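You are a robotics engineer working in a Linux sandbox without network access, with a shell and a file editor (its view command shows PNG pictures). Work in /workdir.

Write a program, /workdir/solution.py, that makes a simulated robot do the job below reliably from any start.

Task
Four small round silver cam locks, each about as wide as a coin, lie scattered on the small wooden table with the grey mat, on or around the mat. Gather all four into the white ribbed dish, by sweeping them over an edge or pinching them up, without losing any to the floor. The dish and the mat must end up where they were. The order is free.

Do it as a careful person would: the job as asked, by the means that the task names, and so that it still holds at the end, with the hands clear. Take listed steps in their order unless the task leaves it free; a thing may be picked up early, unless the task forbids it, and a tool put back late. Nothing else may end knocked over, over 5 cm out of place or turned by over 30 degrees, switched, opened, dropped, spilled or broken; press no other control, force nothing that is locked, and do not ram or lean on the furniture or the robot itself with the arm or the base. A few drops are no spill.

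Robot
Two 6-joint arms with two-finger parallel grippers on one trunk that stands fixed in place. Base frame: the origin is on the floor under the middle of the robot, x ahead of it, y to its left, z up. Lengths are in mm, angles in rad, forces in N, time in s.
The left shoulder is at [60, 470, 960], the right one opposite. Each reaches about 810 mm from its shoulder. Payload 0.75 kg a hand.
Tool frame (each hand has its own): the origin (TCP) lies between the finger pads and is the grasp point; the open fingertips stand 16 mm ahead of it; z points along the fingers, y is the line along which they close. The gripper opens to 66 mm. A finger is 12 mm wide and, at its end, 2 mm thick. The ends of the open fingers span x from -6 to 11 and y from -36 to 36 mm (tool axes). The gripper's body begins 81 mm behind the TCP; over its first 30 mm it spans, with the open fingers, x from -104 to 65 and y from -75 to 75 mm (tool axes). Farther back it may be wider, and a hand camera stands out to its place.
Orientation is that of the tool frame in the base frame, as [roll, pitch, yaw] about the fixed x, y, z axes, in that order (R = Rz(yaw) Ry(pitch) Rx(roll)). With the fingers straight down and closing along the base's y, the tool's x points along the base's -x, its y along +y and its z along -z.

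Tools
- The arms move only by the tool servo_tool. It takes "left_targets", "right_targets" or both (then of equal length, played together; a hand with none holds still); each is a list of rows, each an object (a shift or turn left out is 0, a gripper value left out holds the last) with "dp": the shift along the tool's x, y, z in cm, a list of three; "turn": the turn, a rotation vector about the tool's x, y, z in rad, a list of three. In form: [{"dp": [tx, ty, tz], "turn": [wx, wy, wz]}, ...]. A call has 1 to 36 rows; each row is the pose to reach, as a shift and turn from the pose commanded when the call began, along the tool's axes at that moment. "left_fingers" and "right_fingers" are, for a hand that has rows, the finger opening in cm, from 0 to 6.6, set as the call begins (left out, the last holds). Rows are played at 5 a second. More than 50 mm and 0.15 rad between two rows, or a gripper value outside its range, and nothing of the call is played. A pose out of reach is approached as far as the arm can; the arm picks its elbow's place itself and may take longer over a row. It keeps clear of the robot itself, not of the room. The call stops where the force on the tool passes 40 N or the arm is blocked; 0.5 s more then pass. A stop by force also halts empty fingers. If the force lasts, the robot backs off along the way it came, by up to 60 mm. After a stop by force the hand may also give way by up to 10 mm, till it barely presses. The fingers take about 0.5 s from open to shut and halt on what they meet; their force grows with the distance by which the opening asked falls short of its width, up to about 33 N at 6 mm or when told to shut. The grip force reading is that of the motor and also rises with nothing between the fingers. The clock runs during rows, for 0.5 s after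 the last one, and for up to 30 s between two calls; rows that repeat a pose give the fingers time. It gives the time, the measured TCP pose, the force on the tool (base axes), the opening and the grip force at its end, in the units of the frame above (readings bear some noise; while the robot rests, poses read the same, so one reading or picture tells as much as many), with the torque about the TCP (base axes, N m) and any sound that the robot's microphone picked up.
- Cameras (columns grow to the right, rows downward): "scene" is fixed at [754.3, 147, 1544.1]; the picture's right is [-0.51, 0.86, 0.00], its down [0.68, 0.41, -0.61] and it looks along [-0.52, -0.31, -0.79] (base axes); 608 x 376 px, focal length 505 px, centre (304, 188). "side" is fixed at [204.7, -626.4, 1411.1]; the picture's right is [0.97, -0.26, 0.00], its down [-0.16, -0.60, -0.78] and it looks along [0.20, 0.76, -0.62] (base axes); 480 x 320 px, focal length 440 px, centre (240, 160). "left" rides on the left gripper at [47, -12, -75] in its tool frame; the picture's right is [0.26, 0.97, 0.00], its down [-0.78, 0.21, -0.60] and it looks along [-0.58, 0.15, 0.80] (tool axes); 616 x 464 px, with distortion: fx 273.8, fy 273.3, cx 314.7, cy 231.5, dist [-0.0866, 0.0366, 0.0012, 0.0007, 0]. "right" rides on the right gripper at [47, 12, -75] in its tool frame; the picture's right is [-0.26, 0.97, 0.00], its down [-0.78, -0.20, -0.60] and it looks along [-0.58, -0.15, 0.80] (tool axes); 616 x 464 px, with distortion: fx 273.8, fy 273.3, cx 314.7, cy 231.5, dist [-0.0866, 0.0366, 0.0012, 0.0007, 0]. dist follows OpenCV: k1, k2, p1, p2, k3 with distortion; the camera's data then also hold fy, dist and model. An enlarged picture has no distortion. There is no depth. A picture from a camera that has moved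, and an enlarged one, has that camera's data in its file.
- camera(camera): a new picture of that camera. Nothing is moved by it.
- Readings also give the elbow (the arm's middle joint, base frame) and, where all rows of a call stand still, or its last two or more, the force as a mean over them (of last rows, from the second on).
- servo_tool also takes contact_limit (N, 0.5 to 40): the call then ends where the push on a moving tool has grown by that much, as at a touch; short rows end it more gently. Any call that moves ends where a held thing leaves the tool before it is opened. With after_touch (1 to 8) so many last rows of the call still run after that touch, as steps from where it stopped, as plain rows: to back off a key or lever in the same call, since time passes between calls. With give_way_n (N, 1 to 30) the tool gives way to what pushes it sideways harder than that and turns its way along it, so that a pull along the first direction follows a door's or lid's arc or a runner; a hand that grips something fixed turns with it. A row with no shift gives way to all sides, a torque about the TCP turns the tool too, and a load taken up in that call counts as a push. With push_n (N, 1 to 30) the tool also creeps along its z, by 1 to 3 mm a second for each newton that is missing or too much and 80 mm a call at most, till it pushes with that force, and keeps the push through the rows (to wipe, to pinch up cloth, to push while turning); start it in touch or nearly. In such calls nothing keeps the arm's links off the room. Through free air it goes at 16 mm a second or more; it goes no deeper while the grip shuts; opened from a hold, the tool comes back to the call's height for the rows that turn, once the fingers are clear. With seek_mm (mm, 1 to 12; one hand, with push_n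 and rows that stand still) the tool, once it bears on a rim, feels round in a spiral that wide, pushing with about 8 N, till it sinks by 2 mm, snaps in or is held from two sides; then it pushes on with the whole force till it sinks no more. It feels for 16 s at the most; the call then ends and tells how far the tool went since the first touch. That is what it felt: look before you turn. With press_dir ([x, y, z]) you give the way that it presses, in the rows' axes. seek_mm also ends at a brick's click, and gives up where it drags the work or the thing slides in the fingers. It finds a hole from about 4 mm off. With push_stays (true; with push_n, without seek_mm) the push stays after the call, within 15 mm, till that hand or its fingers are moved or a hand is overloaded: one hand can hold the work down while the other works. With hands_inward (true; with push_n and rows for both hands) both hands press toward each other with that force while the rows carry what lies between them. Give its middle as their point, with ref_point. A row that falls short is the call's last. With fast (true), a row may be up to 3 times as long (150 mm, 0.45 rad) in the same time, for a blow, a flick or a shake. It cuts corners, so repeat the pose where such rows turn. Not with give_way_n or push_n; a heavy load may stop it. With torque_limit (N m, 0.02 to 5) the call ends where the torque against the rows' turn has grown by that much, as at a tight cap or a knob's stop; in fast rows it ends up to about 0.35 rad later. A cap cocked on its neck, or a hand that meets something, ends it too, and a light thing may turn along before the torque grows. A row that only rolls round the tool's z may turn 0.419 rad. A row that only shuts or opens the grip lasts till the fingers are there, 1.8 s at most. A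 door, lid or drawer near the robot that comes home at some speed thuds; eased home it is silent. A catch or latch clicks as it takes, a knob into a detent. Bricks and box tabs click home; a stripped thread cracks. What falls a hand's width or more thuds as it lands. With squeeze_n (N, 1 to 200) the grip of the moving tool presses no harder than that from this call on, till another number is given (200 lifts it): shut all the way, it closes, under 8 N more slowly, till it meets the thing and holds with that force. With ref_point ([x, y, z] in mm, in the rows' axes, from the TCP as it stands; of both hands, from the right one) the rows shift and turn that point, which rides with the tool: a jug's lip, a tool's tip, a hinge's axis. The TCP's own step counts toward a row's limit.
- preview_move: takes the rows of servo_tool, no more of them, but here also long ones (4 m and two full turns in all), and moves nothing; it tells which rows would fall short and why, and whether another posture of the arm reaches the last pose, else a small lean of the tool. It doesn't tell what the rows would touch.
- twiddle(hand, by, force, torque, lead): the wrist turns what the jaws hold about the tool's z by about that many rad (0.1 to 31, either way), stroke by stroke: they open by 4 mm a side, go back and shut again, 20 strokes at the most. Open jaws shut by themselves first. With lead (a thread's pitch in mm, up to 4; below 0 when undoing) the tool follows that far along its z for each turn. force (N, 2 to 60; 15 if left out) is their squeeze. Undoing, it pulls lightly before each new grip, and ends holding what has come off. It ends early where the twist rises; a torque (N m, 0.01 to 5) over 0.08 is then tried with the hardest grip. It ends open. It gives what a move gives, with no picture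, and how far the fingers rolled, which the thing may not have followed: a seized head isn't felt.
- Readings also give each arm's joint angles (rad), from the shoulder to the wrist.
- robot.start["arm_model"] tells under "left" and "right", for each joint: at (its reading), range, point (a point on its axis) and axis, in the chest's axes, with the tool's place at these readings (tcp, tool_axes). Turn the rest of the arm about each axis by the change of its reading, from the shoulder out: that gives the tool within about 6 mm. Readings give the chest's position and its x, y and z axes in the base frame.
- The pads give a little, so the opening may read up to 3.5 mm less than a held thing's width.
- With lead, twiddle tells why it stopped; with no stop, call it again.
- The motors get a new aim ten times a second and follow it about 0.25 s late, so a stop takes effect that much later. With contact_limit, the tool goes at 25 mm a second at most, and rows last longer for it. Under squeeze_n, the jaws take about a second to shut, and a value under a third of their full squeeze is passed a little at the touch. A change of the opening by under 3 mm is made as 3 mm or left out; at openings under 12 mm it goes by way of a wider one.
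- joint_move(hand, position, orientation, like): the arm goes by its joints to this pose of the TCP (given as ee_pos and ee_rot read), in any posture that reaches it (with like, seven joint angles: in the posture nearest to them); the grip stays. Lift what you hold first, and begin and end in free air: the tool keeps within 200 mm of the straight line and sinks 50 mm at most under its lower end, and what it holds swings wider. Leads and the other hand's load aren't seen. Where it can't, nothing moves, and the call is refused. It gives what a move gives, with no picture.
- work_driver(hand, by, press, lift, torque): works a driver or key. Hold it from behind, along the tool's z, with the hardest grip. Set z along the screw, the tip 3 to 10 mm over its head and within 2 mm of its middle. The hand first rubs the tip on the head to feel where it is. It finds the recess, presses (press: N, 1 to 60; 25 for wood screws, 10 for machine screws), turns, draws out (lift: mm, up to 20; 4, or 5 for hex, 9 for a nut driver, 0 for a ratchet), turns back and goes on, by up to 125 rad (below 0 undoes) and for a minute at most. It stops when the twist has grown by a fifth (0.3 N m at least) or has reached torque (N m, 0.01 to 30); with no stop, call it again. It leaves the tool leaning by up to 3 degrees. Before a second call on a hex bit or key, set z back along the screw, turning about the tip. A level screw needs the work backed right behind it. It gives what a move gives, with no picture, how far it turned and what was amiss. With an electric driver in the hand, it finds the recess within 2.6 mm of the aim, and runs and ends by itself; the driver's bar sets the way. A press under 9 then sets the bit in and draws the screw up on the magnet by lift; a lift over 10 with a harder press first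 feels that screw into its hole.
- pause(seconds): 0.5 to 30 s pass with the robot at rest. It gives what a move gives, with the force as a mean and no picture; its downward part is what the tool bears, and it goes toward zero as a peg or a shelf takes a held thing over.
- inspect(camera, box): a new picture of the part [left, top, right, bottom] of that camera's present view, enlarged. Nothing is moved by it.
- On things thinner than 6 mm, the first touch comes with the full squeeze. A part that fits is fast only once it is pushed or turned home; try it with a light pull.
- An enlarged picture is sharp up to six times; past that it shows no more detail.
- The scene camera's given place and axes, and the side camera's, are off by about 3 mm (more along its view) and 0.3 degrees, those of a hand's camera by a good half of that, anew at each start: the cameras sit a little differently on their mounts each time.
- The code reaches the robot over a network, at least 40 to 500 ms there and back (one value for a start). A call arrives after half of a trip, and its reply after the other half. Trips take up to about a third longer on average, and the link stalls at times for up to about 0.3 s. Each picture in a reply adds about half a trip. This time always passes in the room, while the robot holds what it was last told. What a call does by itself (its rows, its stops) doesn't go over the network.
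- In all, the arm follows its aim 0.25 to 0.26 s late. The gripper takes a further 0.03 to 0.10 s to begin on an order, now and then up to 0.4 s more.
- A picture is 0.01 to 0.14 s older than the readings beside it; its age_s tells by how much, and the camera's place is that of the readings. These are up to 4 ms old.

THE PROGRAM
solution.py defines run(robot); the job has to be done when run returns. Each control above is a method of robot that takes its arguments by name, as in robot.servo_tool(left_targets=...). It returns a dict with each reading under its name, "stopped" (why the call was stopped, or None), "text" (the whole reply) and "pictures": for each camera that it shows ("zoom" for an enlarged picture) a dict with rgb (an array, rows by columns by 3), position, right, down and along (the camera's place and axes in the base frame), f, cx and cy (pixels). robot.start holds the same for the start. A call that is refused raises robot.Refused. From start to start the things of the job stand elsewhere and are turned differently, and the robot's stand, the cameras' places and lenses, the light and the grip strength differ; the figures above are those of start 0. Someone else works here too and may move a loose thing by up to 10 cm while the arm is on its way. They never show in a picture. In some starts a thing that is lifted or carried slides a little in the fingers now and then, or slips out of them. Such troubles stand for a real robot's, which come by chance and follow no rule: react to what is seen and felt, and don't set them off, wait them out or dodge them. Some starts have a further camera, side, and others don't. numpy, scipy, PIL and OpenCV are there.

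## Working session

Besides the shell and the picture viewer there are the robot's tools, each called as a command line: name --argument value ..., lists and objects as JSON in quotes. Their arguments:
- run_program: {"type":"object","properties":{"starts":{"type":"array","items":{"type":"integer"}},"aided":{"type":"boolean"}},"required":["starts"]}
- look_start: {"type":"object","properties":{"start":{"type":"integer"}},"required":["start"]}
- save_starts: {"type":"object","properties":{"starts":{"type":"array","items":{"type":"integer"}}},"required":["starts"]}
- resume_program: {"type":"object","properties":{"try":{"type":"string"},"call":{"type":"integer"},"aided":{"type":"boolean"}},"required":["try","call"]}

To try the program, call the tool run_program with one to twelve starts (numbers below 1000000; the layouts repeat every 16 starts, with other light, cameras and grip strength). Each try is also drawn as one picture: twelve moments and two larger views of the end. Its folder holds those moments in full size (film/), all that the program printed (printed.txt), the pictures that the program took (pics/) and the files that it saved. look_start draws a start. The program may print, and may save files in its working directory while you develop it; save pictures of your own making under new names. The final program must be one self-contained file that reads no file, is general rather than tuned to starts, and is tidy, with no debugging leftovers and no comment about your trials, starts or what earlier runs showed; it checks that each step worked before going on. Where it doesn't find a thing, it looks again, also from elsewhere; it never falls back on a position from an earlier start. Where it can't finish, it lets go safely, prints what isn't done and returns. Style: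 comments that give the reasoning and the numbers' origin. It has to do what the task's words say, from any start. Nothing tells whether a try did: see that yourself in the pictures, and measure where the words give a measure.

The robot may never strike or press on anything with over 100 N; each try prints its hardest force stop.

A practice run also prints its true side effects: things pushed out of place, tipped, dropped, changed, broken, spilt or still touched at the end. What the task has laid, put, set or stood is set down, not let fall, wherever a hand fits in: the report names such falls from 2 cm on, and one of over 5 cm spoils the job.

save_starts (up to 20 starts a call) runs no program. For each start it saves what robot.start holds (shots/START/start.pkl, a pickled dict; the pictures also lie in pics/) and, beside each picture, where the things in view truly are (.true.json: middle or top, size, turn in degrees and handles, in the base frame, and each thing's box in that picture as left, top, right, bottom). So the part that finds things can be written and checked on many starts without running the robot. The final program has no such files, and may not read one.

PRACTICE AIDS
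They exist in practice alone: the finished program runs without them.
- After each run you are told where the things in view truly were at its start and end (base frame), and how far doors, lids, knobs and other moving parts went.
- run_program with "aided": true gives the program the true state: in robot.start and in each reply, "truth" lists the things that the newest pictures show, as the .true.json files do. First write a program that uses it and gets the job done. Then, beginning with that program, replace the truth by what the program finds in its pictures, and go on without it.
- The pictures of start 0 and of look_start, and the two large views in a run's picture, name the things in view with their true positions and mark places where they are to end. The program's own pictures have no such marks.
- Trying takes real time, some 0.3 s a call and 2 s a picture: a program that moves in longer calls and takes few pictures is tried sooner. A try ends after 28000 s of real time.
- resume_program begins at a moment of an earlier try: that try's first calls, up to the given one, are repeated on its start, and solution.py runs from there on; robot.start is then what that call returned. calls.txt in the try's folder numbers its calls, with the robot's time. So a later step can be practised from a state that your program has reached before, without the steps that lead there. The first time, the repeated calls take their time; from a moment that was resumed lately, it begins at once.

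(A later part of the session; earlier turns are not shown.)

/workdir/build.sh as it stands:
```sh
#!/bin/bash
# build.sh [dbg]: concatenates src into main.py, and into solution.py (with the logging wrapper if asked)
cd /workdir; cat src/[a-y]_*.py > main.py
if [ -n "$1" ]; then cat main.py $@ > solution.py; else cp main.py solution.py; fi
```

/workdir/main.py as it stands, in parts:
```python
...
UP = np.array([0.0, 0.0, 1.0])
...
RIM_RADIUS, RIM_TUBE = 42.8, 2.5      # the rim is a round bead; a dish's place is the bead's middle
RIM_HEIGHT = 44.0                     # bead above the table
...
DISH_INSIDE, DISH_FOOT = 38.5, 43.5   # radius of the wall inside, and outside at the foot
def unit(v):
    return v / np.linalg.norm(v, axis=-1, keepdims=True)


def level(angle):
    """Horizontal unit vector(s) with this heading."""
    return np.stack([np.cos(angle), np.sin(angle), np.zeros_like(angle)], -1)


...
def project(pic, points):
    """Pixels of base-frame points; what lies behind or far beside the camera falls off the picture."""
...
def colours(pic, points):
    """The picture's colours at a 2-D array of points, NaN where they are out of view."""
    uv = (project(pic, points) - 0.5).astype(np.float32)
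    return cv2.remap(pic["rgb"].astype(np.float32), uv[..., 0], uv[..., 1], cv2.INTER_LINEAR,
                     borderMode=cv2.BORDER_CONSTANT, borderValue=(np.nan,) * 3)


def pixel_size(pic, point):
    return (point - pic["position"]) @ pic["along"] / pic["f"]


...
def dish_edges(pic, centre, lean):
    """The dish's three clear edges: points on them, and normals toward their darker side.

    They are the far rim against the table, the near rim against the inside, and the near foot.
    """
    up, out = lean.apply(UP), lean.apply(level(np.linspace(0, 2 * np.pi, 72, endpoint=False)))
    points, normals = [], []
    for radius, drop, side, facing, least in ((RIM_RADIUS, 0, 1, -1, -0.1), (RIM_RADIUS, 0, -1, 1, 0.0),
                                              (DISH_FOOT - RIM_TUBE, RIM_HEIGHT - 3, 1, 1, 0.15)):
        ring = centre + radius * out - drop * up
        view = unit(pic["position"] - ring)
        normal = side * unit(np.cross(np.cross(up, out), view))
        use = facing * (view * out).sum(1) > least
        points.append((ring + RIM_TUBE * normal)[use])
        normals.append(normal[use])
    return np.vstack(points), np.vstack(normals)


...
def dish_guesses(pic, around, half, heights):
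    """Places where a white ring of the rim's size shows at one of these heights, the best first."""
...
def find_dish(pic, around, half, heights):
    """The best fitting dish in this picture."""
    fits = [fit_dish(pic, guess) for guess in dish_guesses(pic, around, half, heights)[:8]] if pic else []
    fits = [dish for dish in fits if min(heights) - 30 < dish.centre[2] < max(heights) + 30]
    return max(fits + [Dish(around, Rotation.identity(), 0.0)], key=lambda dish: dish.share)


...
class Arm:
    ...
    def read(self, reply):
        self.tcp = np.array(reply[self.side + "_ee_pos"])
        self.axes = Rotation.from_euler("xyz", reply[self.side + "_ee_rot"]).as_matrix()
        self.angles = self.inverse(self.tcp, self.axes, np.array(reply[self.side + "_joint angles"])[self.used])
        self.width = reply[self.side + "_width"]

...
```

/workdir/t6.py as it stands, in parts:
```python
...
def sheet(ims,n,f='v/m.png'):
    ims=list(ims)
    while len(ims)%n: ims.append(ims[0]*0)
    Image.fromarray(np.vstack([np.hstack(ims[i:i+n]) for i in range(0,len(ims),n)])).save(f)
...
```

```bash
cd /workdir && grep -n -A8 "rim 0.37" runs/011_start11/printed.txt | cut -c1-200; cat ds.py; cat t6.py; ls ds | wc -l; grep -h "# rim" runs/01[01]*/printed.txt | cut -c1-100
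```

```text
94:   # rim 0.37 [ 533.9 -165.   822.6] 11.62 [-6.1 16.5  0. ] 0.00
95-[101] t191.8 r to [ 542. -173.  849.] miss rtz [-1.1  0.6  1.9] rot 0.3 q4 0.87 F [-31.  -1.  -2.] w 13.8 lead [ -2   0 -30   3  12  -3]
96-[102] t194.0 r to [ 542. -173.  826.] miss rtz [-0.8 -0.8 -3.8] rot 0.2 q4 0.89 F [-4. -1.  5.] w 13.8 lead [-1 -7 -4 -5 -4  5]
97-[103] t195.8 r to [ 542. -173.  814.] miss rtz [-0.6  0.2 -0.3] rot 0.5 q4 0.89 F [-14.  -1.   6.] w 13.8 lead [  1  -9   4  -5 -15   0]
98-   # release [  7.3 -12.2 -23.2] 3.80
99-[105] t200.4 r to [ 543. -172.  873.] miss rtz [0.4 0.9 0.6] rot 0.3 q4 0.80 F [-5. -1. -9.] w 19.8 lead [ -1 -47 -22   2   9   0]
100-[106] t204.4 r to [ 250. -235. 1050.] miss rtz [-1.6 -1.2  8. ] rot 1.1 q4 1.90 F [14. -1.  5.] w 19.8 lead [  4 -28   6   6   2   6]
101-   # dish 0.95 [ 518.9 -180.9  819.4]
102-   # inside 0.95 [(([ 14.,  -8., -30.]), (0.75)), (([-10.,   3., -30.]), (0.69)), (([ -4., -23., -30.]), (0.76))]
# collect zoom pictures with truth from aided runs: ds.py run_dirs...
import pickle,sys,os,numpy as np,hashlib
os.makedirs('ds',exist_ok=True)
for d in sys.argv[1:]:
    L=pickle.load(open(d+'/log.pkl','rb')); out=[]; seen=set(); known={}
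    for i,(n,a,r) in enumerate(L):
        if n=='inspect' and 'truth' in r:
            pic=r['pictures']['zoom']; T=[(np.array(o['centre']),o['tilt']) for o in r['truth'] if o['name']=='cam lock']
            dish=[np.array(o['centre']) for o in r['truth'] if o['name']=='ramekin']
            key=(a['camera'],tuple(np.round(np.array(a['box'])/6)),tuple(np.round(pic['position']/5)),tuple(sorted(tuple(np.round(t[0]/4)) for t in T)))
            if key in seen: continue
            seen.add(key)
            nxt=[e[1] for e in L[i+1:i+2] if e[0]=='note']
            out.append(dict(cam=a['camera'],pic=pic,locks=T,dish=dish[0] if dish else None,i=i,note=nxt[0] if nxt else None,run=os.path.basename(d)))
    pickle.dump(out,open('ds/'+os.path.basename(d)+'.pkl','wb')); print(d,len(out))
import pickle,sys
from main import *
from PIL import Image
np.set_printoptions(suppress=True,linewidth=200,precision=1)
def overlay(pic,p2,ax,size=400):
    h=12/pixel_size(pic,p2); k=size/2/h; c=project(pic,p2)
    M=np.array([[k,0,size/2-k*(c[0]-.5)-.5],[0,k,size/2-k*(c[1]-.5)-.5]]); im=cv2.warpAffine(pic['rgb'],M,(size,size),flags=cv2.INTER_CUBIC)
    im=np.clip(im*(110/im.mean()),0,255).astype(np.uint8)
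    sight=p2-pic['position']; right=unit(np.cross(sight,pic['down'])); across=right+1j*np.cross(unit(sight),right)
    pl,w=lock_edges(ax,sight,across)
    for u in project(pic,p2+(pl[abs(w)>0][::2,None]*across.conj()).real): cv2.circle(im,tuple(((u-c)*k+size/2).astype(int).tolist()),1,(255,0,0),-1)
    return im
def sheet(ims,n,f='v/m.png'):
    ims=list(ims)
    while len(ims)%n: ims.append(ims[0]*0)
    Image.fromarray(np.vstack([np.hstack(ims[i:i+n]) for i in range(0,len(ims),n)])).save(f)
if __name__=='__main__':
  ims=[]
  L=pickle.load(open('runs/008_start22/log.pkl','rb'))
  for i,e in enumerate(L):
    if e[0]=='inspect' and L[i-1][0]=='note' and L[i-1][1][0]=='target':
        pic=e[2]['pictures']['zoom']; ref=L[i-1][1][1]; s,p,ax=fit_lock(pic,ref,14)
        if s>.4: ims.append(overlay(pic,p,ax,480))
  sheet(ims[2:],3)
6
   # rim 0.62 [ 518.1 -107.9  827.1] 1.33 [-0.1 -1.4  0. ] 20.00
   # rim 0.41 [ 519.1 -101.2  825.4] 6.43 [-8.3  2.4  0. ] 5.00
   # rim 0.68 [ 517.9 -106.5  827.1] 16.21 [ 0.3 -1.7  0. ] 5.00
   # rim 0.56 [ 516.9 -107.8  826.5] 14.41 [ 1.1 -2.4  0. ] 5.00
   # rim 0.69 [576.2  -8.5 829.2] 27.71 [-3.3  1.7  0. ] 45.00
   # rim 0.72 [575.9  -8.7 828.8] 27.77 [-3.3  1.5  0. ] 45.00
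   # rim 0.69 [577.5  -8.8 831.9] 30.14 [-3.3  1.5  0. ] 45.00
   # rim 0.62 [575.6  -9.2 828.4] 31.23 [-3.3  1.7  0. ] 40.00
   # rim 0.46 [ 477.5 -188.5  828.7] 2.28 [ 2.5 -0.6  0. ] 20.00
   # rim 0.71 [ 476.6 -186.8  827.6] 3.73 [ 3.1 -2.5  0. ] -5.00
   # rim 0.71 [ 472.9 -187.4  823.9] 6.78 [ 4.5 -1.3  0. ] -5.00
   # rim 0.54 [ 475.5 -185.1  825.7] 15.71 [ 2.4 -0.5  0. ] -5.00
   # rim 0.69 [ 513.6 -140.   823.5] 0.77 [ 0.5 -1.   0. ] 20.00
   # rim 0.78 [ 512.9 -142.8  824.1] 6.37 [ 1.6 -2.1  0. ] 10.00
   # rim 0.70 [ 513.  -141.   822.3] 9.71 [-0.3 -1.4  0. ] 5.00
   # rim 0.71 [ 513.7 -141.3  823.9] 13.06 [ 1.2 -1.8  0. ] 15.00
   # rim 0.78 [ 520.1 -167.4  827.1] 1.61 [-1.6 -2.4  0. ] 15.00
   # rim 0.59 [ 522.3 -169.5  824.6] 7.33 [-3.5 -1.5  0. ] -5.00
   # rim 0.62 [ 520.8 -165.8  830.1] 14.08 [-0.6 -2.6  0. ] 20.00
   # rim 0.37 [ 533.9 -165.   822.6] 11.62 [-6.1 16.5  0. ] 0.00
   # rim 0.56 [521.9 -94.6 822.1] 1.56 [-3.1 -0.5  0. ] 20.00
   # rim 0.58 [524.1 -97.7 825. ] 7.95 [-0.3 -1.1  0. ] 20.00
   # rim 0.70 [522.4 -98.5 822.5] 15.61 [-0.5 -2.3  0. ] 10.00
   # rim 0.68 [519.3 -97.  820.6] 15.35 [-1.  -2.1  0. ] 25.00
   # rim 0.50 [520.8 -98.7 830.2] 0.76 [2.7 0.8 0. ] 20.00
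   # rim 0.56 [ 517.3 -101.7  823.8] 6.67 [3.3 2.3 0. ] 20.00
   # rim 0.74 [518.5 -99.8 827.8] 14.78 [4.1 0.8 0. ] 10.00
   # rim 0.65 [519.9 -99.2 829.2] 12.45 [4.1 0.4 0. ] 15.00
   # rim 0.53 [ 492.8 -195.   823.2] 1.75 [-0.6  1.1  0. ] 20.00
   # rim 0.78 [ 491.6 -196.5  824.5] 4.37 [0.4 1.2 0. ] 5.00
   # rim 0.67 [ 491.2 -193.3  825.3] 7.70 [0.8 0.5 0. ] 0.00
   # rim 0.66 [ 491.5 -194.4  825.5] 14.55 [1.  1.5 0. ] -5.00
   # rim 0.59 [569.5 -11.3 832.2] 26.96 [-1.5 -2.5  0. ] 45.00
   # rim 0.61 [565.7 -13.1 829.6] 30.45 [-1.3 -1.6  0. ] 45.00
   # rim 0.57 [572.9  -8.5 832.1] 30.33 [-1.5 -3.1  0. ] 45.00
   # rim 0.66 [569.1 -12.3 831.2] 31.31 [-1.9 -2.4  0. ] 40.00
   # rim 0.64 [ 473.1 -195.9  819.8] 2.36 [-1.4  2.2  0. ] 20.00
   # rim 0.71 [ 470.  -194.   825.1] 4.24 [-0.4  1.9  0. ] -10.00
   # rim 0.53 [ 470.1 -189.7  823.7] 12.55 [-0.3  1.9  0. ] 15.00
   # rim 0.51 [ 474.6 -199.3  821.8] 14.05 [-2.4  2.2  0. ] 20.00
   # rim 0.58 [ 492.  -197.3  823.7] 2.37 [-0.3  3.5  0. ] 20.00
   # rim 0.71 [ 489.9 -195.4  828.2] 4.48 [2.7 1.  0. ] -5.00
   # rim 0.48 [ 494.2 -200.8  822.6] 17.26 [-0.3  4.2  0. ] 25.00
   # rim 0.65 [ 488.  -195.6  825.8] 15.62 [1.6 0.  0. ] -10.00
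   # rim 0.67 [ 505.2 -133.7  817.1] 0.57 [-5.9 -4.9  0. ] 15.00
   # rim 0.45 [ 518.2 -134.7  824.1] 3.98 [-3.4  4.7  0. ] 10.00
   # rim 0.67 [ 508.6 -139.3  815.2] 11.32 [-5.7 -5.1  0. ] 0.00
   # rim 0.55 [ 511.9 -139.6  819.2] 10.51 [-5.6 -5.3  0. ] 0.00
   # rim 0.60 [ 545.5 -144.4  823.3] 1.42 [-2.7  2.1  0. ] 20.00
   # rim 0.67 [ 540.7 -140.7  821. ] 4.08 [-2.7  0.   0. ] 20.00
   # rim 0.70 [ 544.3 -144.8  826. ] 11.63 [-2.8 -0.2  0. ] 15.00
   # rim 0.71 [ 541.8 -142.4  820.9] 14.32 [-2.4  0.4  0. ] 15.00
   # rim 0.49 [ 469.9 -199.8  823.7] 2.37 [2.1 2.4 0. ] 20.00
   # rim 0.62 [ 466.8 -196.9  826.6] 4.32 [ 0.3 -0.4  0. ] -10.00
   # rim 0.52 [ 470.1 -200.   822.4] 12.78 [2.6 1.2 0. ] 20.00
   # rim 0.74 [ 466.5 -197.7  825.7] 13.28 [1.1 1.1 0. ] 0.00
```

```bash
cd /workdir && python ds.py runs/010_* runs/011_* > /dev/null; cat > t15.py <<'EOF'
import pickle,sys,glob,time
from main import *
from PIL import Image
from t6 import sheet
np.set_printoptions(suppress=True,linewidth=200,precision=1)
def rims():
    out=[]
    for f in sorted(glob.glob('ds/01*.pkl')):
        for e in pickle.load(open(f,'rb')):
            if e['note'] and e['note'][0]=='rim': out.append(e)
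    return out
def draw(pic,d):
    im=pic['rgb'].copy(); pts,_=dish_edges(pic,d.centre,d.lean)
    for u in project(pic,pts): cv2.circle(im,tuple(u.astype(int).tolist()),2,(255,0,0),-1)
    return im
if __name__=='__main__':
    R=rims(); pickle.dump(R,open('ds/rims.pk','wb')); print(len(R)); ims=[]
    for i,e in enumerate(R):
        c=e['dish']*[1,1,0]+[0,0,823]
        d=find_dish(e['pic'],c,20,[823.])
        if d.share<0.5 or e['note'][1]<0.47:
            print(i,e['run'],'%.2f'%d.share,d.centre-c,np.degrees(d.lean.as_rotvec()),e['note'][1]); ims.append(draw(e['pic'],d))
    sheet(ims[:6],3)
EOF
python t15.py
```

```text
8
1 010_start3 0.42 [-2.5  3.3  0.7] [-9.2  0.9  0. ] 0.4111111111111111Traceback (most recent call last):
  File "/workdir/ds.py", line 5, in <module>
    L=pickle.load(open(d+'/log.pkl','rb')); out=[]; seen=set(); known={}
                  ~~~~^^^^^^^^^^^^^^^^^^^
FileNotFoundError: [Errno 2] No such file or directory: 'runs/010_start3/log.pkl'
```

```bash
cd /workdir && python ds.py runs/011_* > /dev/null; python t15.py
```

```text
56
1 010_start3 0.42 [-2.5  3.3  0.7] [-9.2  0.9  0. ] 0.4111111111111111
8 011_start0 0.51 [-0.3  2.9  5.2] [ 2.8 -1.1  0. ] 0.4642857142857143
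11 011_start0 0.48 [-2.2  6.3  1.2] [-0.9  7.5  0. ] 0.5411764705882353
19 011_start11 0.35 [ 4.4 -1.9 -4.1] [-16.5   6.6   0. ] 0.3723404255319149
24 011_start13 0.49 [ 0.5 -1.4  6.6] [2.4 0.9 0. ] 0.5
42 011_start4 0.49 [  2.4 -10.9   0.1] [-0.3  4.1  0. ] 0.4838709677419355
45 011_start6 0.46 [5.9 3.1 0.5] [-4.2  4.1  0. ] 0.4482758620689655
```

View /workdir/v/m.png

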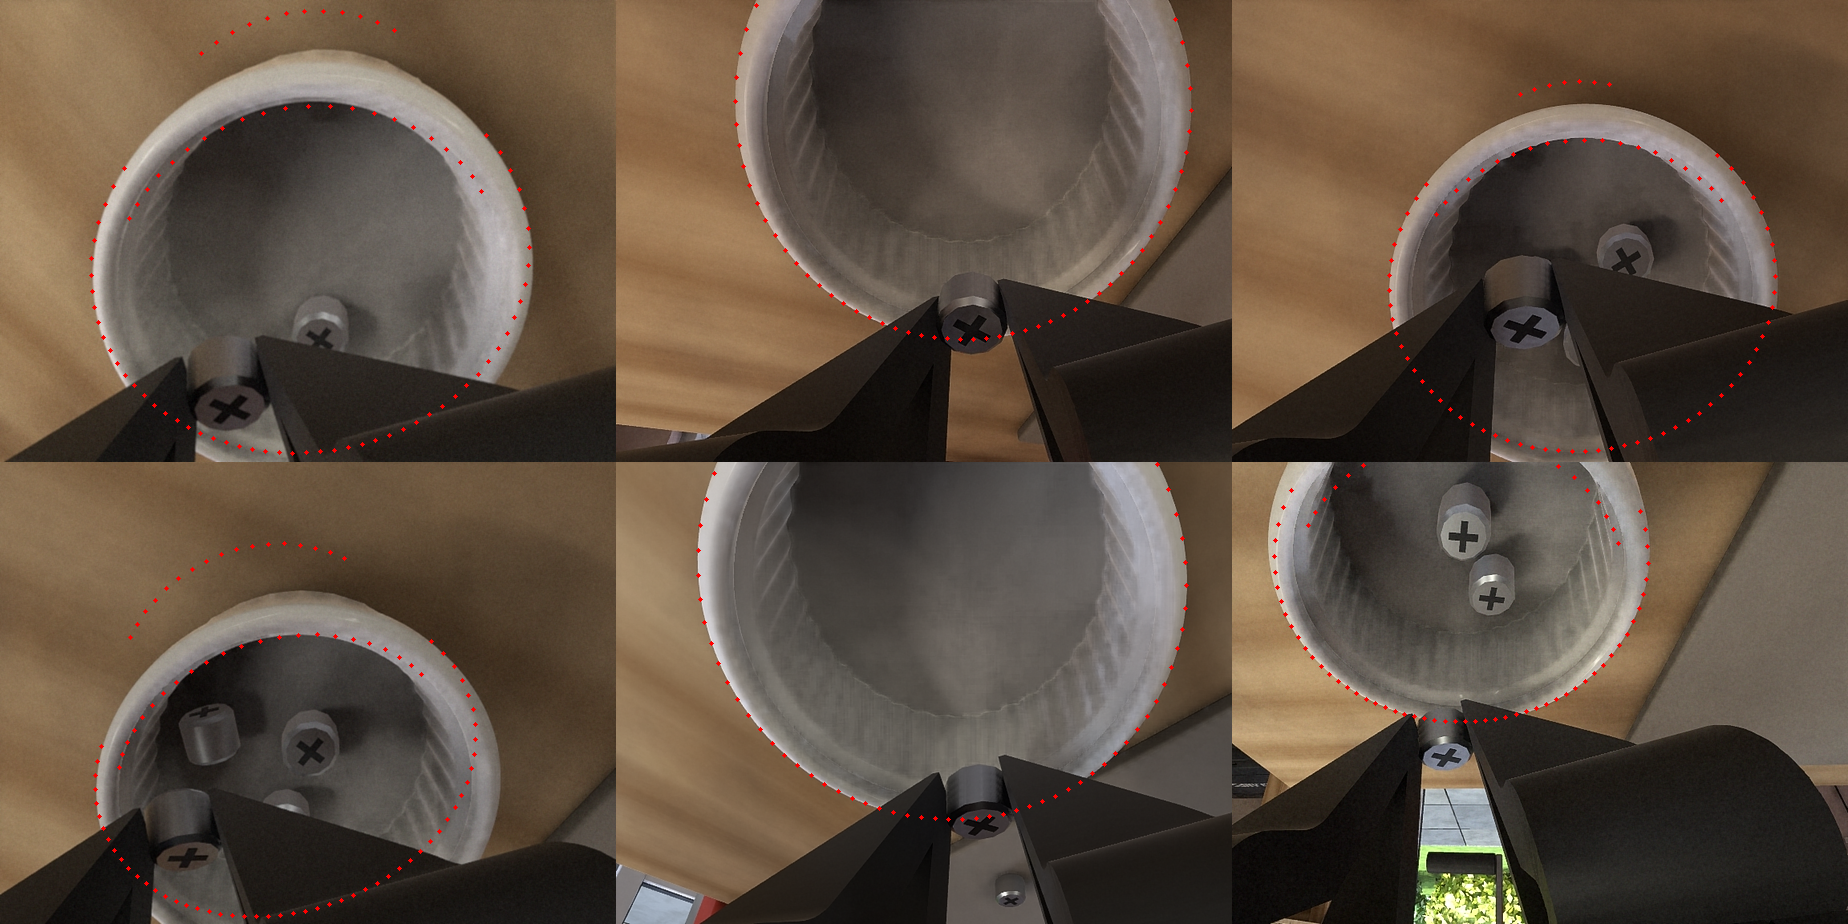

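```bash
cd /workdir && cat > t16.py <<'EOF'
import pickle,sys,glob,numpy as np
np.set_printoptions(suppress=True,linewidth=200,precision=1)
E=[]
for d in sys.argv[1:]:
    L=pickle.load(open(d+'/log.pkl','rb')); prev=[]; dish0=None; s=d.split('_')[-1]+': '
    for i,(n,a,r) in enumerate(L):
        if n=='note' and a[0]=='release':
            nxt=next(e[2] for e in L[i:] if e[0]=='camera')
            T=[np.array(o['centre']) for o in nxt['truth'] if o['name']=='cam lock']; D=[np.array(o['centre']) for o in nxt['truth'] if o['name']=='ramekin'][0]
            before=[e[2] for e in L[:i] if e[0]=='camera'][-1]; D0=[np.array(o['centre']) for o in before['truth'] if o['name']=='ramekin'][0]
            T0=[np.array(o['centre']) for o in before['truth'] if o['name']=='cam lock']
            new=[t for t in T if np.linalg.norm((t-D)[:2])<40 and all(np.linalg.norm(t-p)>6 for p in T0)]
            if new:
                e=min(((t-D0)[:2]-a[1][:2] for t in new),key=np.linalg.norm); E.append(e)
                s+=' %s%s'%(e.round(),'' if np.linalg.norm(D-D0)<1.5 else ' DISH%s'%(D-D0)[:2])
            else: s+=' ?'
    print(s)
E=np.array(E); print(E.mean(0),E.std(0),np.percentile(np.linalg.norm(E,axis=1),[50,90,100]))
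EOF
python t16.py runs/011_*
```

```text
start0:  [4. 0.] [-3.  1.] [-1. -2.] [-4. -5.]
start10:  [ 1. -1.] [-3. -7.] [-5. -4.] [ 3. -1.]
start11:  [ 1. -2.] [-2. -2.] [-15. -14.] [12.  0.] DISH[ 6. -4.]
start12:  [-1. -2.] [-2. -3.] [-7. -2.] [-5. -6.]
start13:  [0. 2.] [ 2. -2.] [-5. -7.] [-5.  4.]
start14:  [3. 1.] [-1. -5.] [ 1. -0.] [-3. -5.]
start15:  [-0. -4.] [-3.  1.] [-26.  31.] [1. 1.]
start2:  [2. 0.] [-2. -0.] [-0.  0.] [-2. -4.]
start4:  [1. 1.] [ 0. -2.] [5. 0.] [-3. -5.]
start6:  [ 1. -0.] [3. 3.] DISH[ 3. -4.] [-4.  4.] [-6.  0.]
start7:  [ 2. -1.] [-7. -8.] [-5. -2.] [ 2. -0.]
start9:  [0. 5.] DISH[-1.  2.] [-4. -2.] [-0.  2.] [-0. -1.]
[-1.7 -1. ] [5.3 5.7] [ 3.7  8.1 40.1]
```

```bash
cd /workdir && cat > t17.py <<'EOF'
from t15 import *
R=pickle.load(open('ds/rims.pk','rb')); ims=[]
for i in (1,2,19,9):
    e=R[i]; pic=e['pic']; c=e['dish']*[1,1,0]+[0,0,823]; d=find_dish(pic,c,20,[823.])
    print(i,pic['position']-d.centre,d.share,np.degrees(d.lean.as_rotvec()))
    im=np.clip(pic['rgb']*(1.5),0,255).astype(np.uint8); ims.append(cv2.resize(im,None,fx=1.5,fy=1.5,interpolation=cv2.INTER_CUBIC))
sheet(ims,2)
EOF
python t17.py
```

```text
1 [-42.1 -41.1 107.1] 0.4157303370786517 [-9.2  0.9  0. ]
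2 [-58.1 -17.5 108.2] 0.6790123456790124 [ 0.3 -1.7  0. ]
19 [-56.7 -17.  111.8] 0.34782608695652173 [-16.5   6.6   0. ]
9 [-41.8 -10.9 109. ] 0.6805555555555556 [ 2.8 -2.3  0. ]
```

View /workdir/v/m.png

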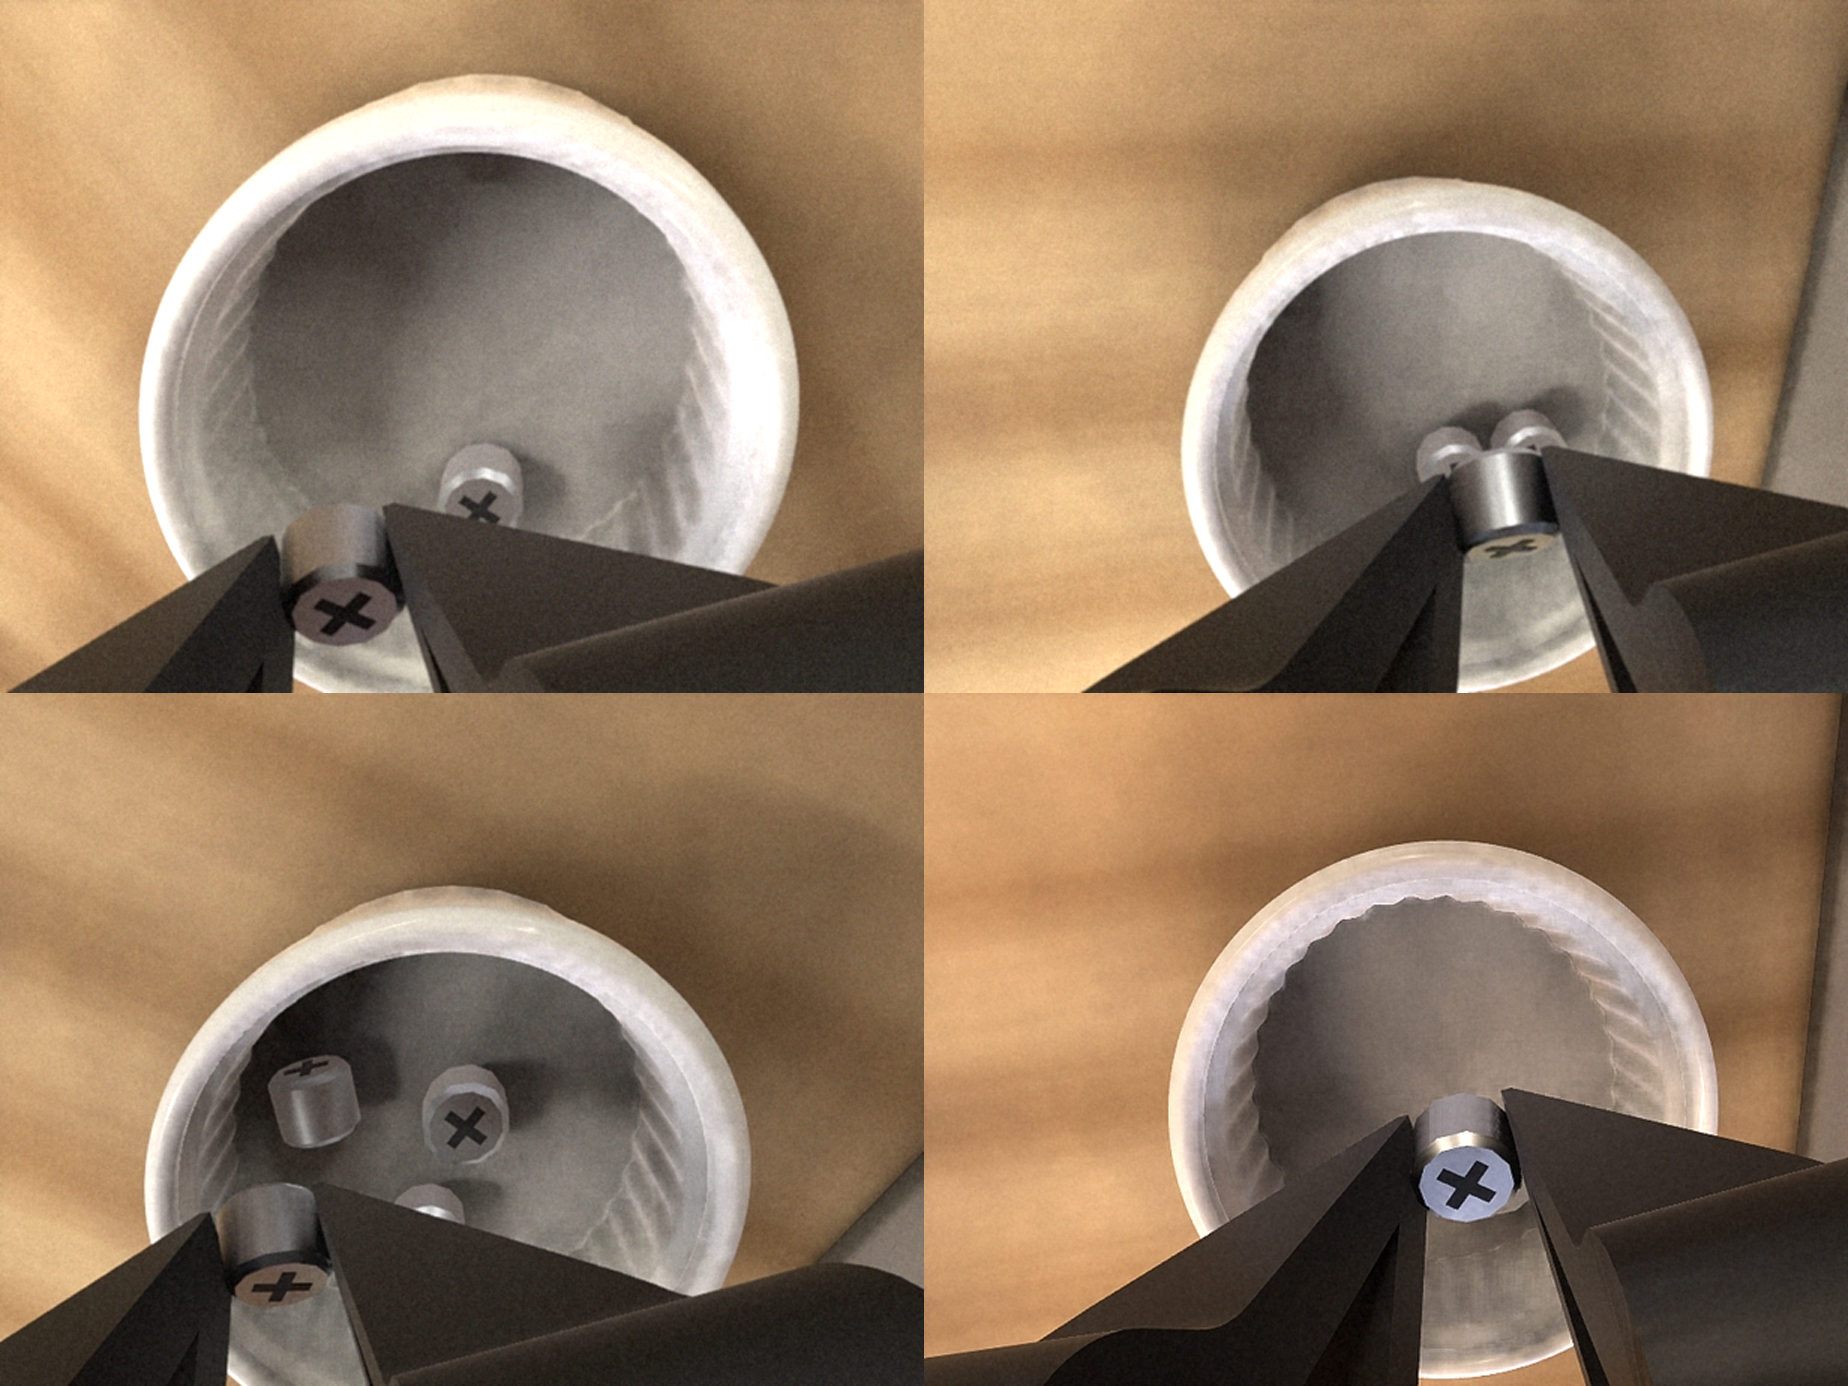

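```bash
cd /workdir && cat > t18.py <<'EOF'
from t15 import *
import main
R=pickle.load(open('ds/rims.pk','rb'))
def make(l_out,l_in,l_foot):
    def dish_edges(pic, centre, lean):
        up, out = lean.apply(UP), lean.apply(level(np.linspace(0, 2 * np.pi, 72, endpoint=False)))
        points, normals = [], []
        for radius, drop, side, facing, least in ((RIM_RADIUS, 0, 1, -1, -l_out), (RIM_RADIUS, 0, -1, 1, l_in),
                                                  (DISH_FOOT - RIM_TUBE, RIM_HEIGHT - 3, 1, 1, l_foot)):
            ring = centre + radius * out - drop * up
            view = unit(pic["position"] - ring)
            normal = side * unit(np.cross(np.cross(up, out), view))
            use = facing * (view * out).sum(1) > least
            points.append((ring + RIM_TUBE * normal)[use])
            normals.append(normal[use])
        return np.vstack(points), np.vstack(normals)
    return dish_edges
res={}
for key in ((.1,0,.15),(.1,.25,.15),(.1,.25,.2),(.12,.3,.25)):
    main.dish_edges=make(*key); out=[]
    for e in R:
        c=e['dish']*[1,1,0]+[0,0,823]; d=main.find_dish(e['pic'],c,20,[823.]); out.append(np.r_[d.share,d.centre-c,np.degrees(d.lean.as_rotvec())[:2]])
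    out=np.array(out); res[key]=out
    g=out.reshape(-1,4,6); print(key,'share pct',np.percentile(out[:,0],[0,10,50])*100,'within-run sd',(g-g.mean(1,keepdims=True)).reshape(-1,6).std(0)[1:],'max lean',np.abs(out[:,4:]).max(0))
for i,e in enumerate(R): print(e['run'][4:],res[(.1,0,.15)][i]*[100,1,1,1,1,1],res[(.1,.25,.2)][i]*[100,1,1,1,1,1]) if abs(res[(.1,0,.15)][i]-res[(.1,.25,.2)][i]).max()>1.5 else 0
EOF
python t18.py
```

```text
(0.1, 0, 0.15) share pct [34.8 49.7 65. ] within-run sd [1.5 1.7 1.9 2.2 2. ] max lean [16.5  7.5]
(0.1, 0.25, 0.15) share pct [34.5 53.1 65.6] within-run sd [1.4 1.8 1.8 1.6 3. ] max lean [ 9.4 17.2]
(0.1, 0.25, 0.2) share pct [39.8 53.6 68.1] within-run sd [1.4 1.8 1.9 1.4 2.9] max lean [ 8.1 17.8]
(0.12, 0.3, 0.25) share pct [37.8 54.5 68.4] within-run sd [1.5 1.8 1.9 2.1 2.5] max lean [15.2  9.7]
start3 [41.6 -2.5  3.3  0.7 -9.2  0.9] [50.7 -2.7  3.1  1.8 -6.7  3.4]
start3 [67.9 -1.1  3.7  4.4  0.3 -1.7] [62.5 -1.6  3.5  3.7  1.3 -3.3]
start3 [58.8 -1.5  2.9  3.8  1.7 -2.1] [48.6 -1.9  2.2  1.  -5.6  1.4]
start10 [70.   2.2 -0.6  1.2  3.7 -4.3] [68.9  1.8 -0.4  0.8  1.4 -2. ]
start11 [59.   3.2 -3.4  1.8 -3.7 -1.6] [61.3  3.  -4.1 -0.9 -6.   6.4]
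start11 [ 34.8   4.4  -1.9  -4.1 -16.5   6.6] [39.8  2.3 -1.3 -2.9 -4.7 17.8]
start13 [74.1 -2.1 -0.6  4.7  4.   1. ] [66.7 -2.4 -0.6  4.5  4.4 -0.5]
start4 [ 49.5   2.4 -10.9   0.1  -0.3   4.1] [ 58.9   0.2 -11.4   0.4   0.7   1.9]
start6 [54.9  4.5 -0.4 -4.2 -5.5 -5.3] [44.6  4.2 -1.2 -6.6 -8.1  2.9]
```

```bash
cd /workdir && cat > t19.py <<'EOF'
from t15 import *
import main
R=pickle.load(open('ds/rims.pk','rb'))
def fit_dbg(pic, centre, ims):
    size, lean = pixel_size(pic, centre), Rotation.identity()
    step = max(0.25, size / 2)
    for k,reach in enumerate((9, 6, 4, 2.5, 2.5, 2.5)):
        points, normals = dish_edges(pic, centre, lean)
        offsets = np.arange(-reach - 2 * step, reach + 2.5 * step, step)
        rgb = colours(pic, points[:, None] + offsets[:, None] * normals[:, None])
        white = np.log(rgb[..., 2] + 10)
        finger = rgb[..., 0] < 0.3 * np.nanmedian(rgb[..., 0])
        fall = np.nan_to_num(white[:, :-4] - white[:, 4:]) * ~(finger[:, 4:] | finger[:, :-4])
        use = fall.max(1) > 0.1
        near = np.maximum(fall - 0.6 * fall.max(1, keepdims=True), 0)
        near *= abs(np.arange(fall.shape[1]) - fall.argmax(1)[:, None]) <= 3
        shift = ((near * offsets[2:-2]).sum(1) / np.maximum(near.sum(1), 1e-9))[use]
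        if k in (0,1,5):
            im=pic['rgb'].copy()
            for u in project(pic,points): cv2.circle(im,tuple(u.astype(int).tolist()),2,(255,0,0),-1)
            for u in project(pic,points[use]+shift[:,None]*normals[use]): cv2.circle(im,tuple(u.astype(int).tolist()),2,(0,255,0),-1)
            ims.append(im)
        effect = np.hstack([normals, np.cross(points - centre, normals)[:, :2] / RIM_RADIUS])[use]
        so_far = np.r_[0, 0, 0, lean.as_rotvec()[:2] * RIM_RADIUS]
        fit = least_squares(lambda m: np.r_[effect @ m - shift, (so_far + m) * (0.002, 0.002, 0.002, 0.2, 0.2)],
                            np.zeros(5), loss="cauchy", f_scale=max(reach / 4, 0.6))
        centre, lean = centre + fit.x[:3], Rotation.from_rotvec(np.r_[(so_far + fit.x)[3:] / RIM_RADIUS, 0])
        print(k,centre,np.degrees(lean.as_rotvec()))
ims=[]
for i in (19,1):
    e=R[i]; pic=e['pic']; c=e['dish']*[1,1,0]+[0,0,823]; G=dish_guesses(pic,c,20,[823.]); print(G)
    fit_dbg(pic,G[0],ims)
sheet(ims,3)
EOF
python t19.py
```

```text
[array([ 526., -170.,  823.])]
0 [ 524.3 -167.7  823.1] [-15.9   8.8   0. ]
1 [ 523.4 -169.   822.3] [-13.3  11.8   0. ]
2 [ 523.1 -169.3  822.4] [-14.1  11.8   0. ]
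3 [ 523.9 -169.8  819.8] [-15.4   8.7   0. ]
4 [ 524.3 -169.8  819.4] [-16.3   7.1   0. ]
5 [ 524.4 -169.9  818.9] [-16.5   6.6   0. ]
[array([ 520., -108.,  823.])]
0 [ 517.3 -106.1  824.8] [-11.7   1.7   0. ]
1 [ 517.5 -106.8  824.5] [-9.7  1.9  0. ]
2 [ 517.5 -107.2  825.6] [-7.1  4.7  0. ]
3 [ 517.5 -106.8  823.8] [-8.7  1.8  0. ]
4 [ 517.4 -106.7  823.5] [-10.    0.5   0. ]
5 [ 517.5 -106.7  823.7] [-9.2  0.9  0. ]
```

View /workdir/v/m.png

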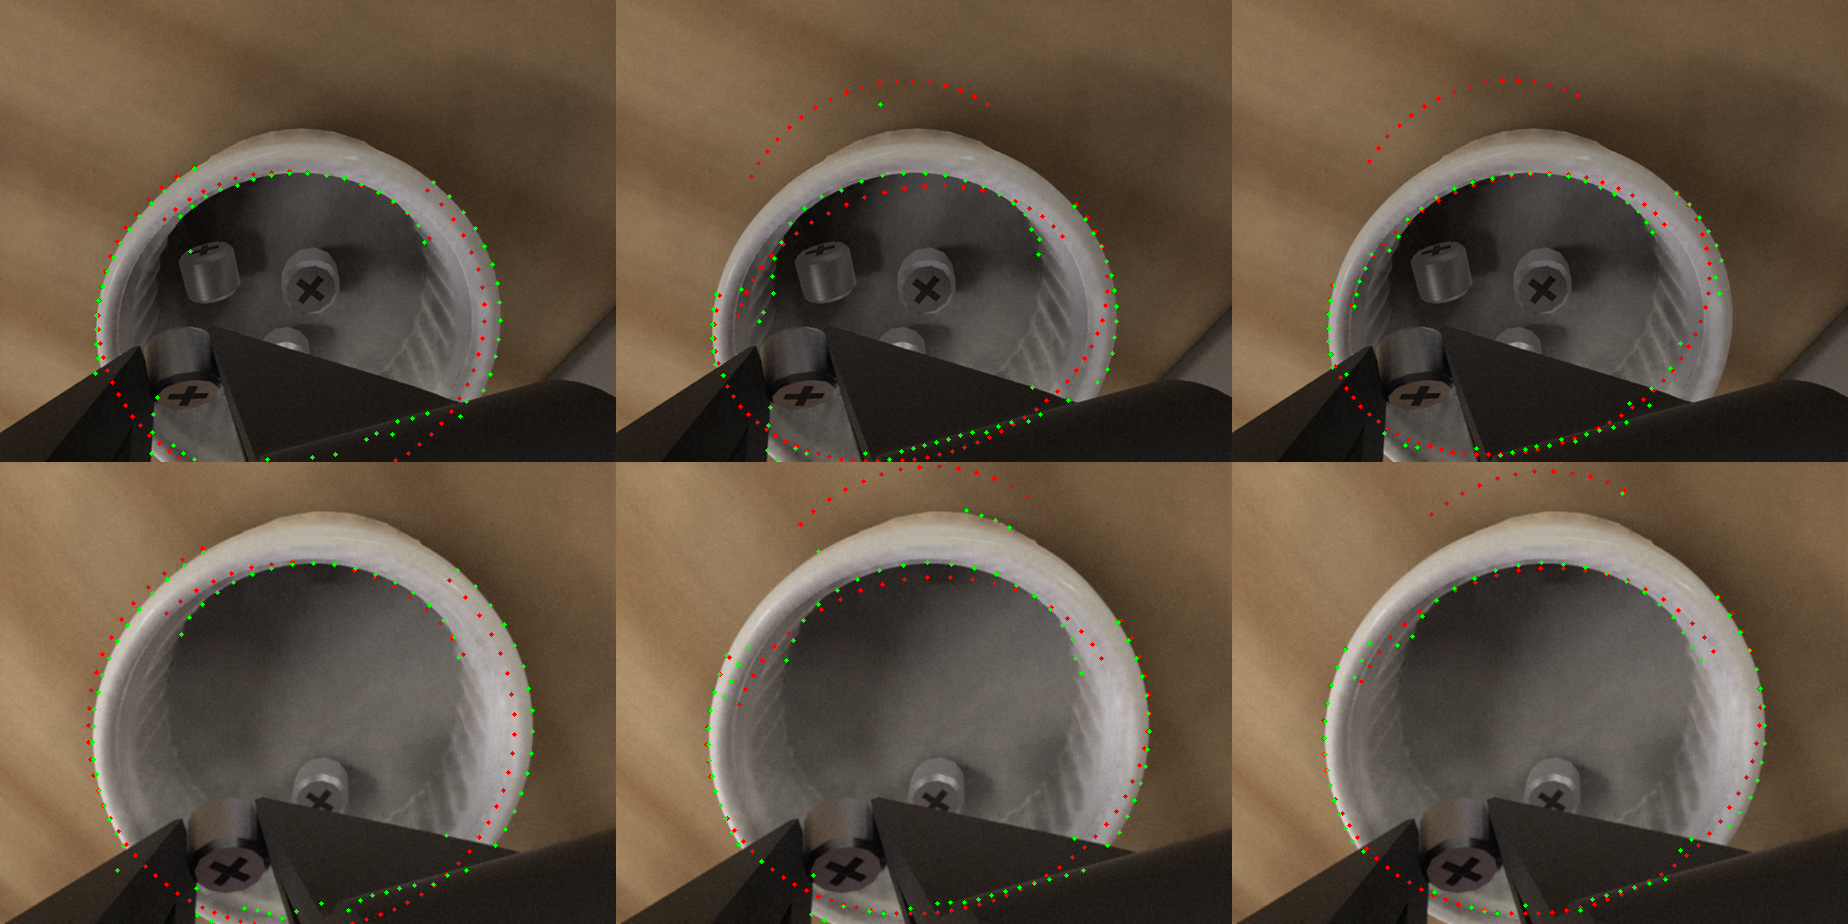

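```bash
cd /workdir && cat > t18.py <<'EOF'
from t15 import *
import main,inspect
R=pickle.load(open('ds/rims.pk','rb'))
S_edges=inspect.getsource(main.dish_edges); S_fit=inspect.getsource(main.fit_dish)
def variant(l_in,fing,stiff):
    exec(S_edges.replace('-1, 1, 0.0)','-1, 1, %r)'%l_in),main.__dict__)
    exec(S_fit.replace('0.3 * np.nanmedian(rgb[..., 0])',fing).replace('(0.002, 0.002, 0.002, 0.2, 0.2)','(0.002, 0.002, 0.002, %s, %s)'%(stiff,stiff)),main.__dict__)
res={}
F='0.4 * np.nanpercentile(rgb[..., 0], 85)'
for key in ((0,F,'.2'),(.25,F,'.2'),(.25,F,'reach/10'),(.25,F,'reach/6'),(.25,F,'reach**2/25'),(.25,F.replace('0.4','0.45'),'reach**2/25')):
    variant(*key); out=[]
    for e in R:
        c=e['dish']*[1,1,0]+[0,0,823]; d=main.find_dish(e['pic'],c,20,[823.]); out.append(np.r_[d.share,d.centre-c,np.degrees(d.lean.as_rotvec())[:2]])
    out=np.array(out); res[key]=out
    g=out.reshape(-1,4,6); print(key,'\n   share pct',np.percentile(out[:,0],[0,10,50])*100,'within-run sd',(g-g.mean(1,keepdims=True)).reshape(-1,6).std(0)[1:],'max lean',np.abs(out[:,4:]).max(0))
EOF
python t18.py
```

```text
(0, '0.4 * np.nanpercentile(rgb[..., 0], 85)', '.2') 
   share pct [44.2 53.2 62.5] within-run sd [1.5 1.7 1.7 0.7 0.5] max lean [5.2 4.9]
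(0.25, '0.4 * np.nanpercentile(rgb[..., 0], 85)', '.2') 
   share pct [45.  53.1 65.1] within-run sd [1.5 1.8 1.7 0.8 0.5] max lean [7.5 5.8]
(0.25, '0.4 * np.nanpercentile(rgb[..., 0], 85)', 'reach/10') 
   share pct [42.7 52.7 64.1] within-run sd [1.5 1.8 1.8 1.2 1.4] max lean [7.5 7.2]
(0.25, '0.4 * np.nanpercentile(rgb[..., 0], 85)', 'reach/6') 
   share pct [35.4 53.8 64.3] within-run sd [1.5 1.8 1.7 1.  1.3] max lean [7.  8.4]
(0.25, '0.4 * np.nanpercentile(rgb[..., 0], 85)', 'reach**2/25') 
   share pct [36.9 52.8 64.1] within-run sd [1.5 1.8 1.7 1.  1.3] max lean [7.3 8.2]
(0.25, '0.45 * np.nanpercentile(rgb[..., 0], 85)', 'reach**2/25') 
   share pct [35.4 52.3 63.9] within-run sd [1.5 1.8 1.8 1.2 1.2] max lean [7.6 8.3]
```

```bash
cd /workdir && sed -i 's/finger = rgb\[..., 0\] < 0.3 \* np.nanmedian(rgb\[..., 0\])/finger = rgb[..., 0] < 0.4 * np.nanpercentile(rgb[..., 0], 85)/' src/b_vision.py && ./build.sh dbg.py && cat > t20.py <<'EOF'
from t15 import *
import json
out={}
for f in sorted(glob.glob('shots/*/start.pkl')):
    S=pickle.load(open(f,'rb')); d=f[:-9]
    for cam in ('scene','side'):
        if cam not in S['pictures']: continue
        T=json.load(open(glob.glob(d+'pics/*%s.true.json'%cam)[0])); T=T if isinstance(T,list) else T['things']
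        D=[np.array(o['centre']) for o in T if o['name']=='ramekin']
        r=find_dish(S['pictures'][cam], np.array([500.0, 0, 0]), 400, np.arange(660, 1000, 30))
        out.setdefault(cam,[]).append(np.r_[r.share*100,(r.centre-D[0]*[1,1,0]-[0,0,824]) if D else [np.nan]*3])
for k,v in out.items():
    v=np.array(v); print(k,len(v),'share',np.sort(v[:,0])[:8],'err',np.nanmean(v[v[:,0]>55,1:],0),np.nanstd(v[v[:,0]>55,1:],0),np.nanmax(abs(v[v[:,0]>55,1:]),0))
sh=[]
for f in sorted(glob.glob('ds/01*.pkl')):
    for e in pickle.load(open(f,'rb')):
        if e['note'] and e['note'][0]=='inside':
            r=find_dish(e['pic'],e['dish']*[1,1,0]+[0,0,823],30,[823.]); sh.append((e['cam'],round(e['note'][1],2),round(r.share,2)))
print(sorted(sh,key=lambda s:s[2])[:12],len(sh))
EOF
python t20.py
```

```text
scene 36 share [80.2 84.8 87.7 88.3 88.5 89.4 89.4 89.5] err [-0.1 -0.9 -0.9] [3.5 3.4 2.8] [10.1  8.3  6.7]
side 36 share [65.1 72.4 75.2 85.7 86.3 86.3 88.2 88.4] err [2.7 6.7 3.3] [18.3 43.8 19.1] [110.4 265.6 113.5]
[('scene', np.float64(0.92), np.float64(0.75)), ('scene', np.float64(0.91), np.float64(0.76)), ('scene', np.float64(0.91), np.float64(0.79)), ('scene', np.float64(0.88), np.float64(0.8)), ('scene', np.float64(0.88), np.float64(0.8)), ('scene', np.float64(0.88), np.float64(0.8)), ('scene', np.float64(0.87), np.float64(0.8)), ('scene', np.float64(0.94), np.float64(0.8)), ('scene', np.float64(0.88), np.float64(0.81)), ('scene', np.float64(0.95), np.float64(0.81)), ('scene', np.float64(0.95), np.float64(0.81)), ('scene', np.float64(0.94), np.float64(0.81))] 95
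```

```bash
cd /workdir && python - <<'EOF'
s=open('src/b_vision.py').read()
old='''        finger = rgb[..., 0] < 0.4 * np.nanpercentile(rgb[..., 0], 85)
        fall = np.nan_to_num(white[:, :-4] - white[:, 4:]) * ~(finger[:, 4:] | finger[:, :-4])
'''
new='''        light = rgb[..., 0] / np.nanpercentile(rgb[..., 0], 85)         # tells edges on and at the black fingers
        fall = np.nan_to_num(white[:, :-4] - white[:, 4:]) * (light[:, :-4] > 0.45) * (light[:, 4:] > 0.27)
'''
assert old in s
open('src/b_vision.py','w').write(s.replace(old,new))
EOF
./build.sh dbg.py; python - <<'EOF'
import sys; sys.path.insert(0,'/workdir')
from t15 import *
R=pickle.load(open('ds/rims.pk','rb')); out=[]
for e in R:
    c=e['dish']*[1,1,0]+[0,0,823]; d=find_dish(e['pic'],c,20,[823.]); out.append(np.r_[d.share,d.centre-c,np.degrees(d.lean.as_rotvec())[:2]])
out=np.array(out); g=out.reshape(-1,4,6); print('share pct',np.percentile(out[:,0],[0,10,50])*100,'within-run sd',(g-g.mean(1,keepdims=True)).reshape(-1,6).std(0)[1:],'max lean',np.abs(out[:,4:]).max(0))
EOF
sed -i 's/^for k,v in out.items():/for k,v in out.items():\n    print([(sorted(glob.glob("shots\/*"))[i],x) for i,x in enumerate(v) if abs(x[1:]).max()>15])/' t20.py; python t20.py
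```

```text
share pct [31.9 51.6 63.7] within-run sd [1.6 1.8 1.7 0.8 2.1] max lean [ 5.8 15.3]
[]
scene 36 share [82.8 87.6 87.7 87.7 88.5 88.6 88.6 90.3] err [-0.4 -1.  -1. ] [3.5 3.4 3. ] [10.2  8.1  7.6]
[('shots/109', array([ 74. , 112.1, 272.1, 116.2]))]
side 36 share [67.9 74.  82.9 85.7 88.2 88.9 89.4 89.5] err [2.8 7.4 3.8] [18.6 44.8 19.3] [112.1 272.1 116.2]
[('scene', np.float64(0.91), np.float64(0.82)), ('scene', np.float64(0.9), np.float64(0.82)), ('scene', np.float64(0.92), np.float64(0.82)), ('scene', np.float64(0.88), np.float64(0.83)), ('scene', np.float64(0.88), np.float64(0.83)), ('scene', np.float64(0.87), np.float64(0.83)), ('scene', np.float64(0.95), np.float64(0.83)), ('scene', np.float64(0.88), np.float64(0.84)), ('scene', np.float64(0.88), np.float64(0.84)), ('scene', np.float64(0.94), np.float64(0.84)), ('scene', np.float64(0.94), np.float64(0.84)), ('scene', np.float64(0.94), np.float64(0.84))] 95
```

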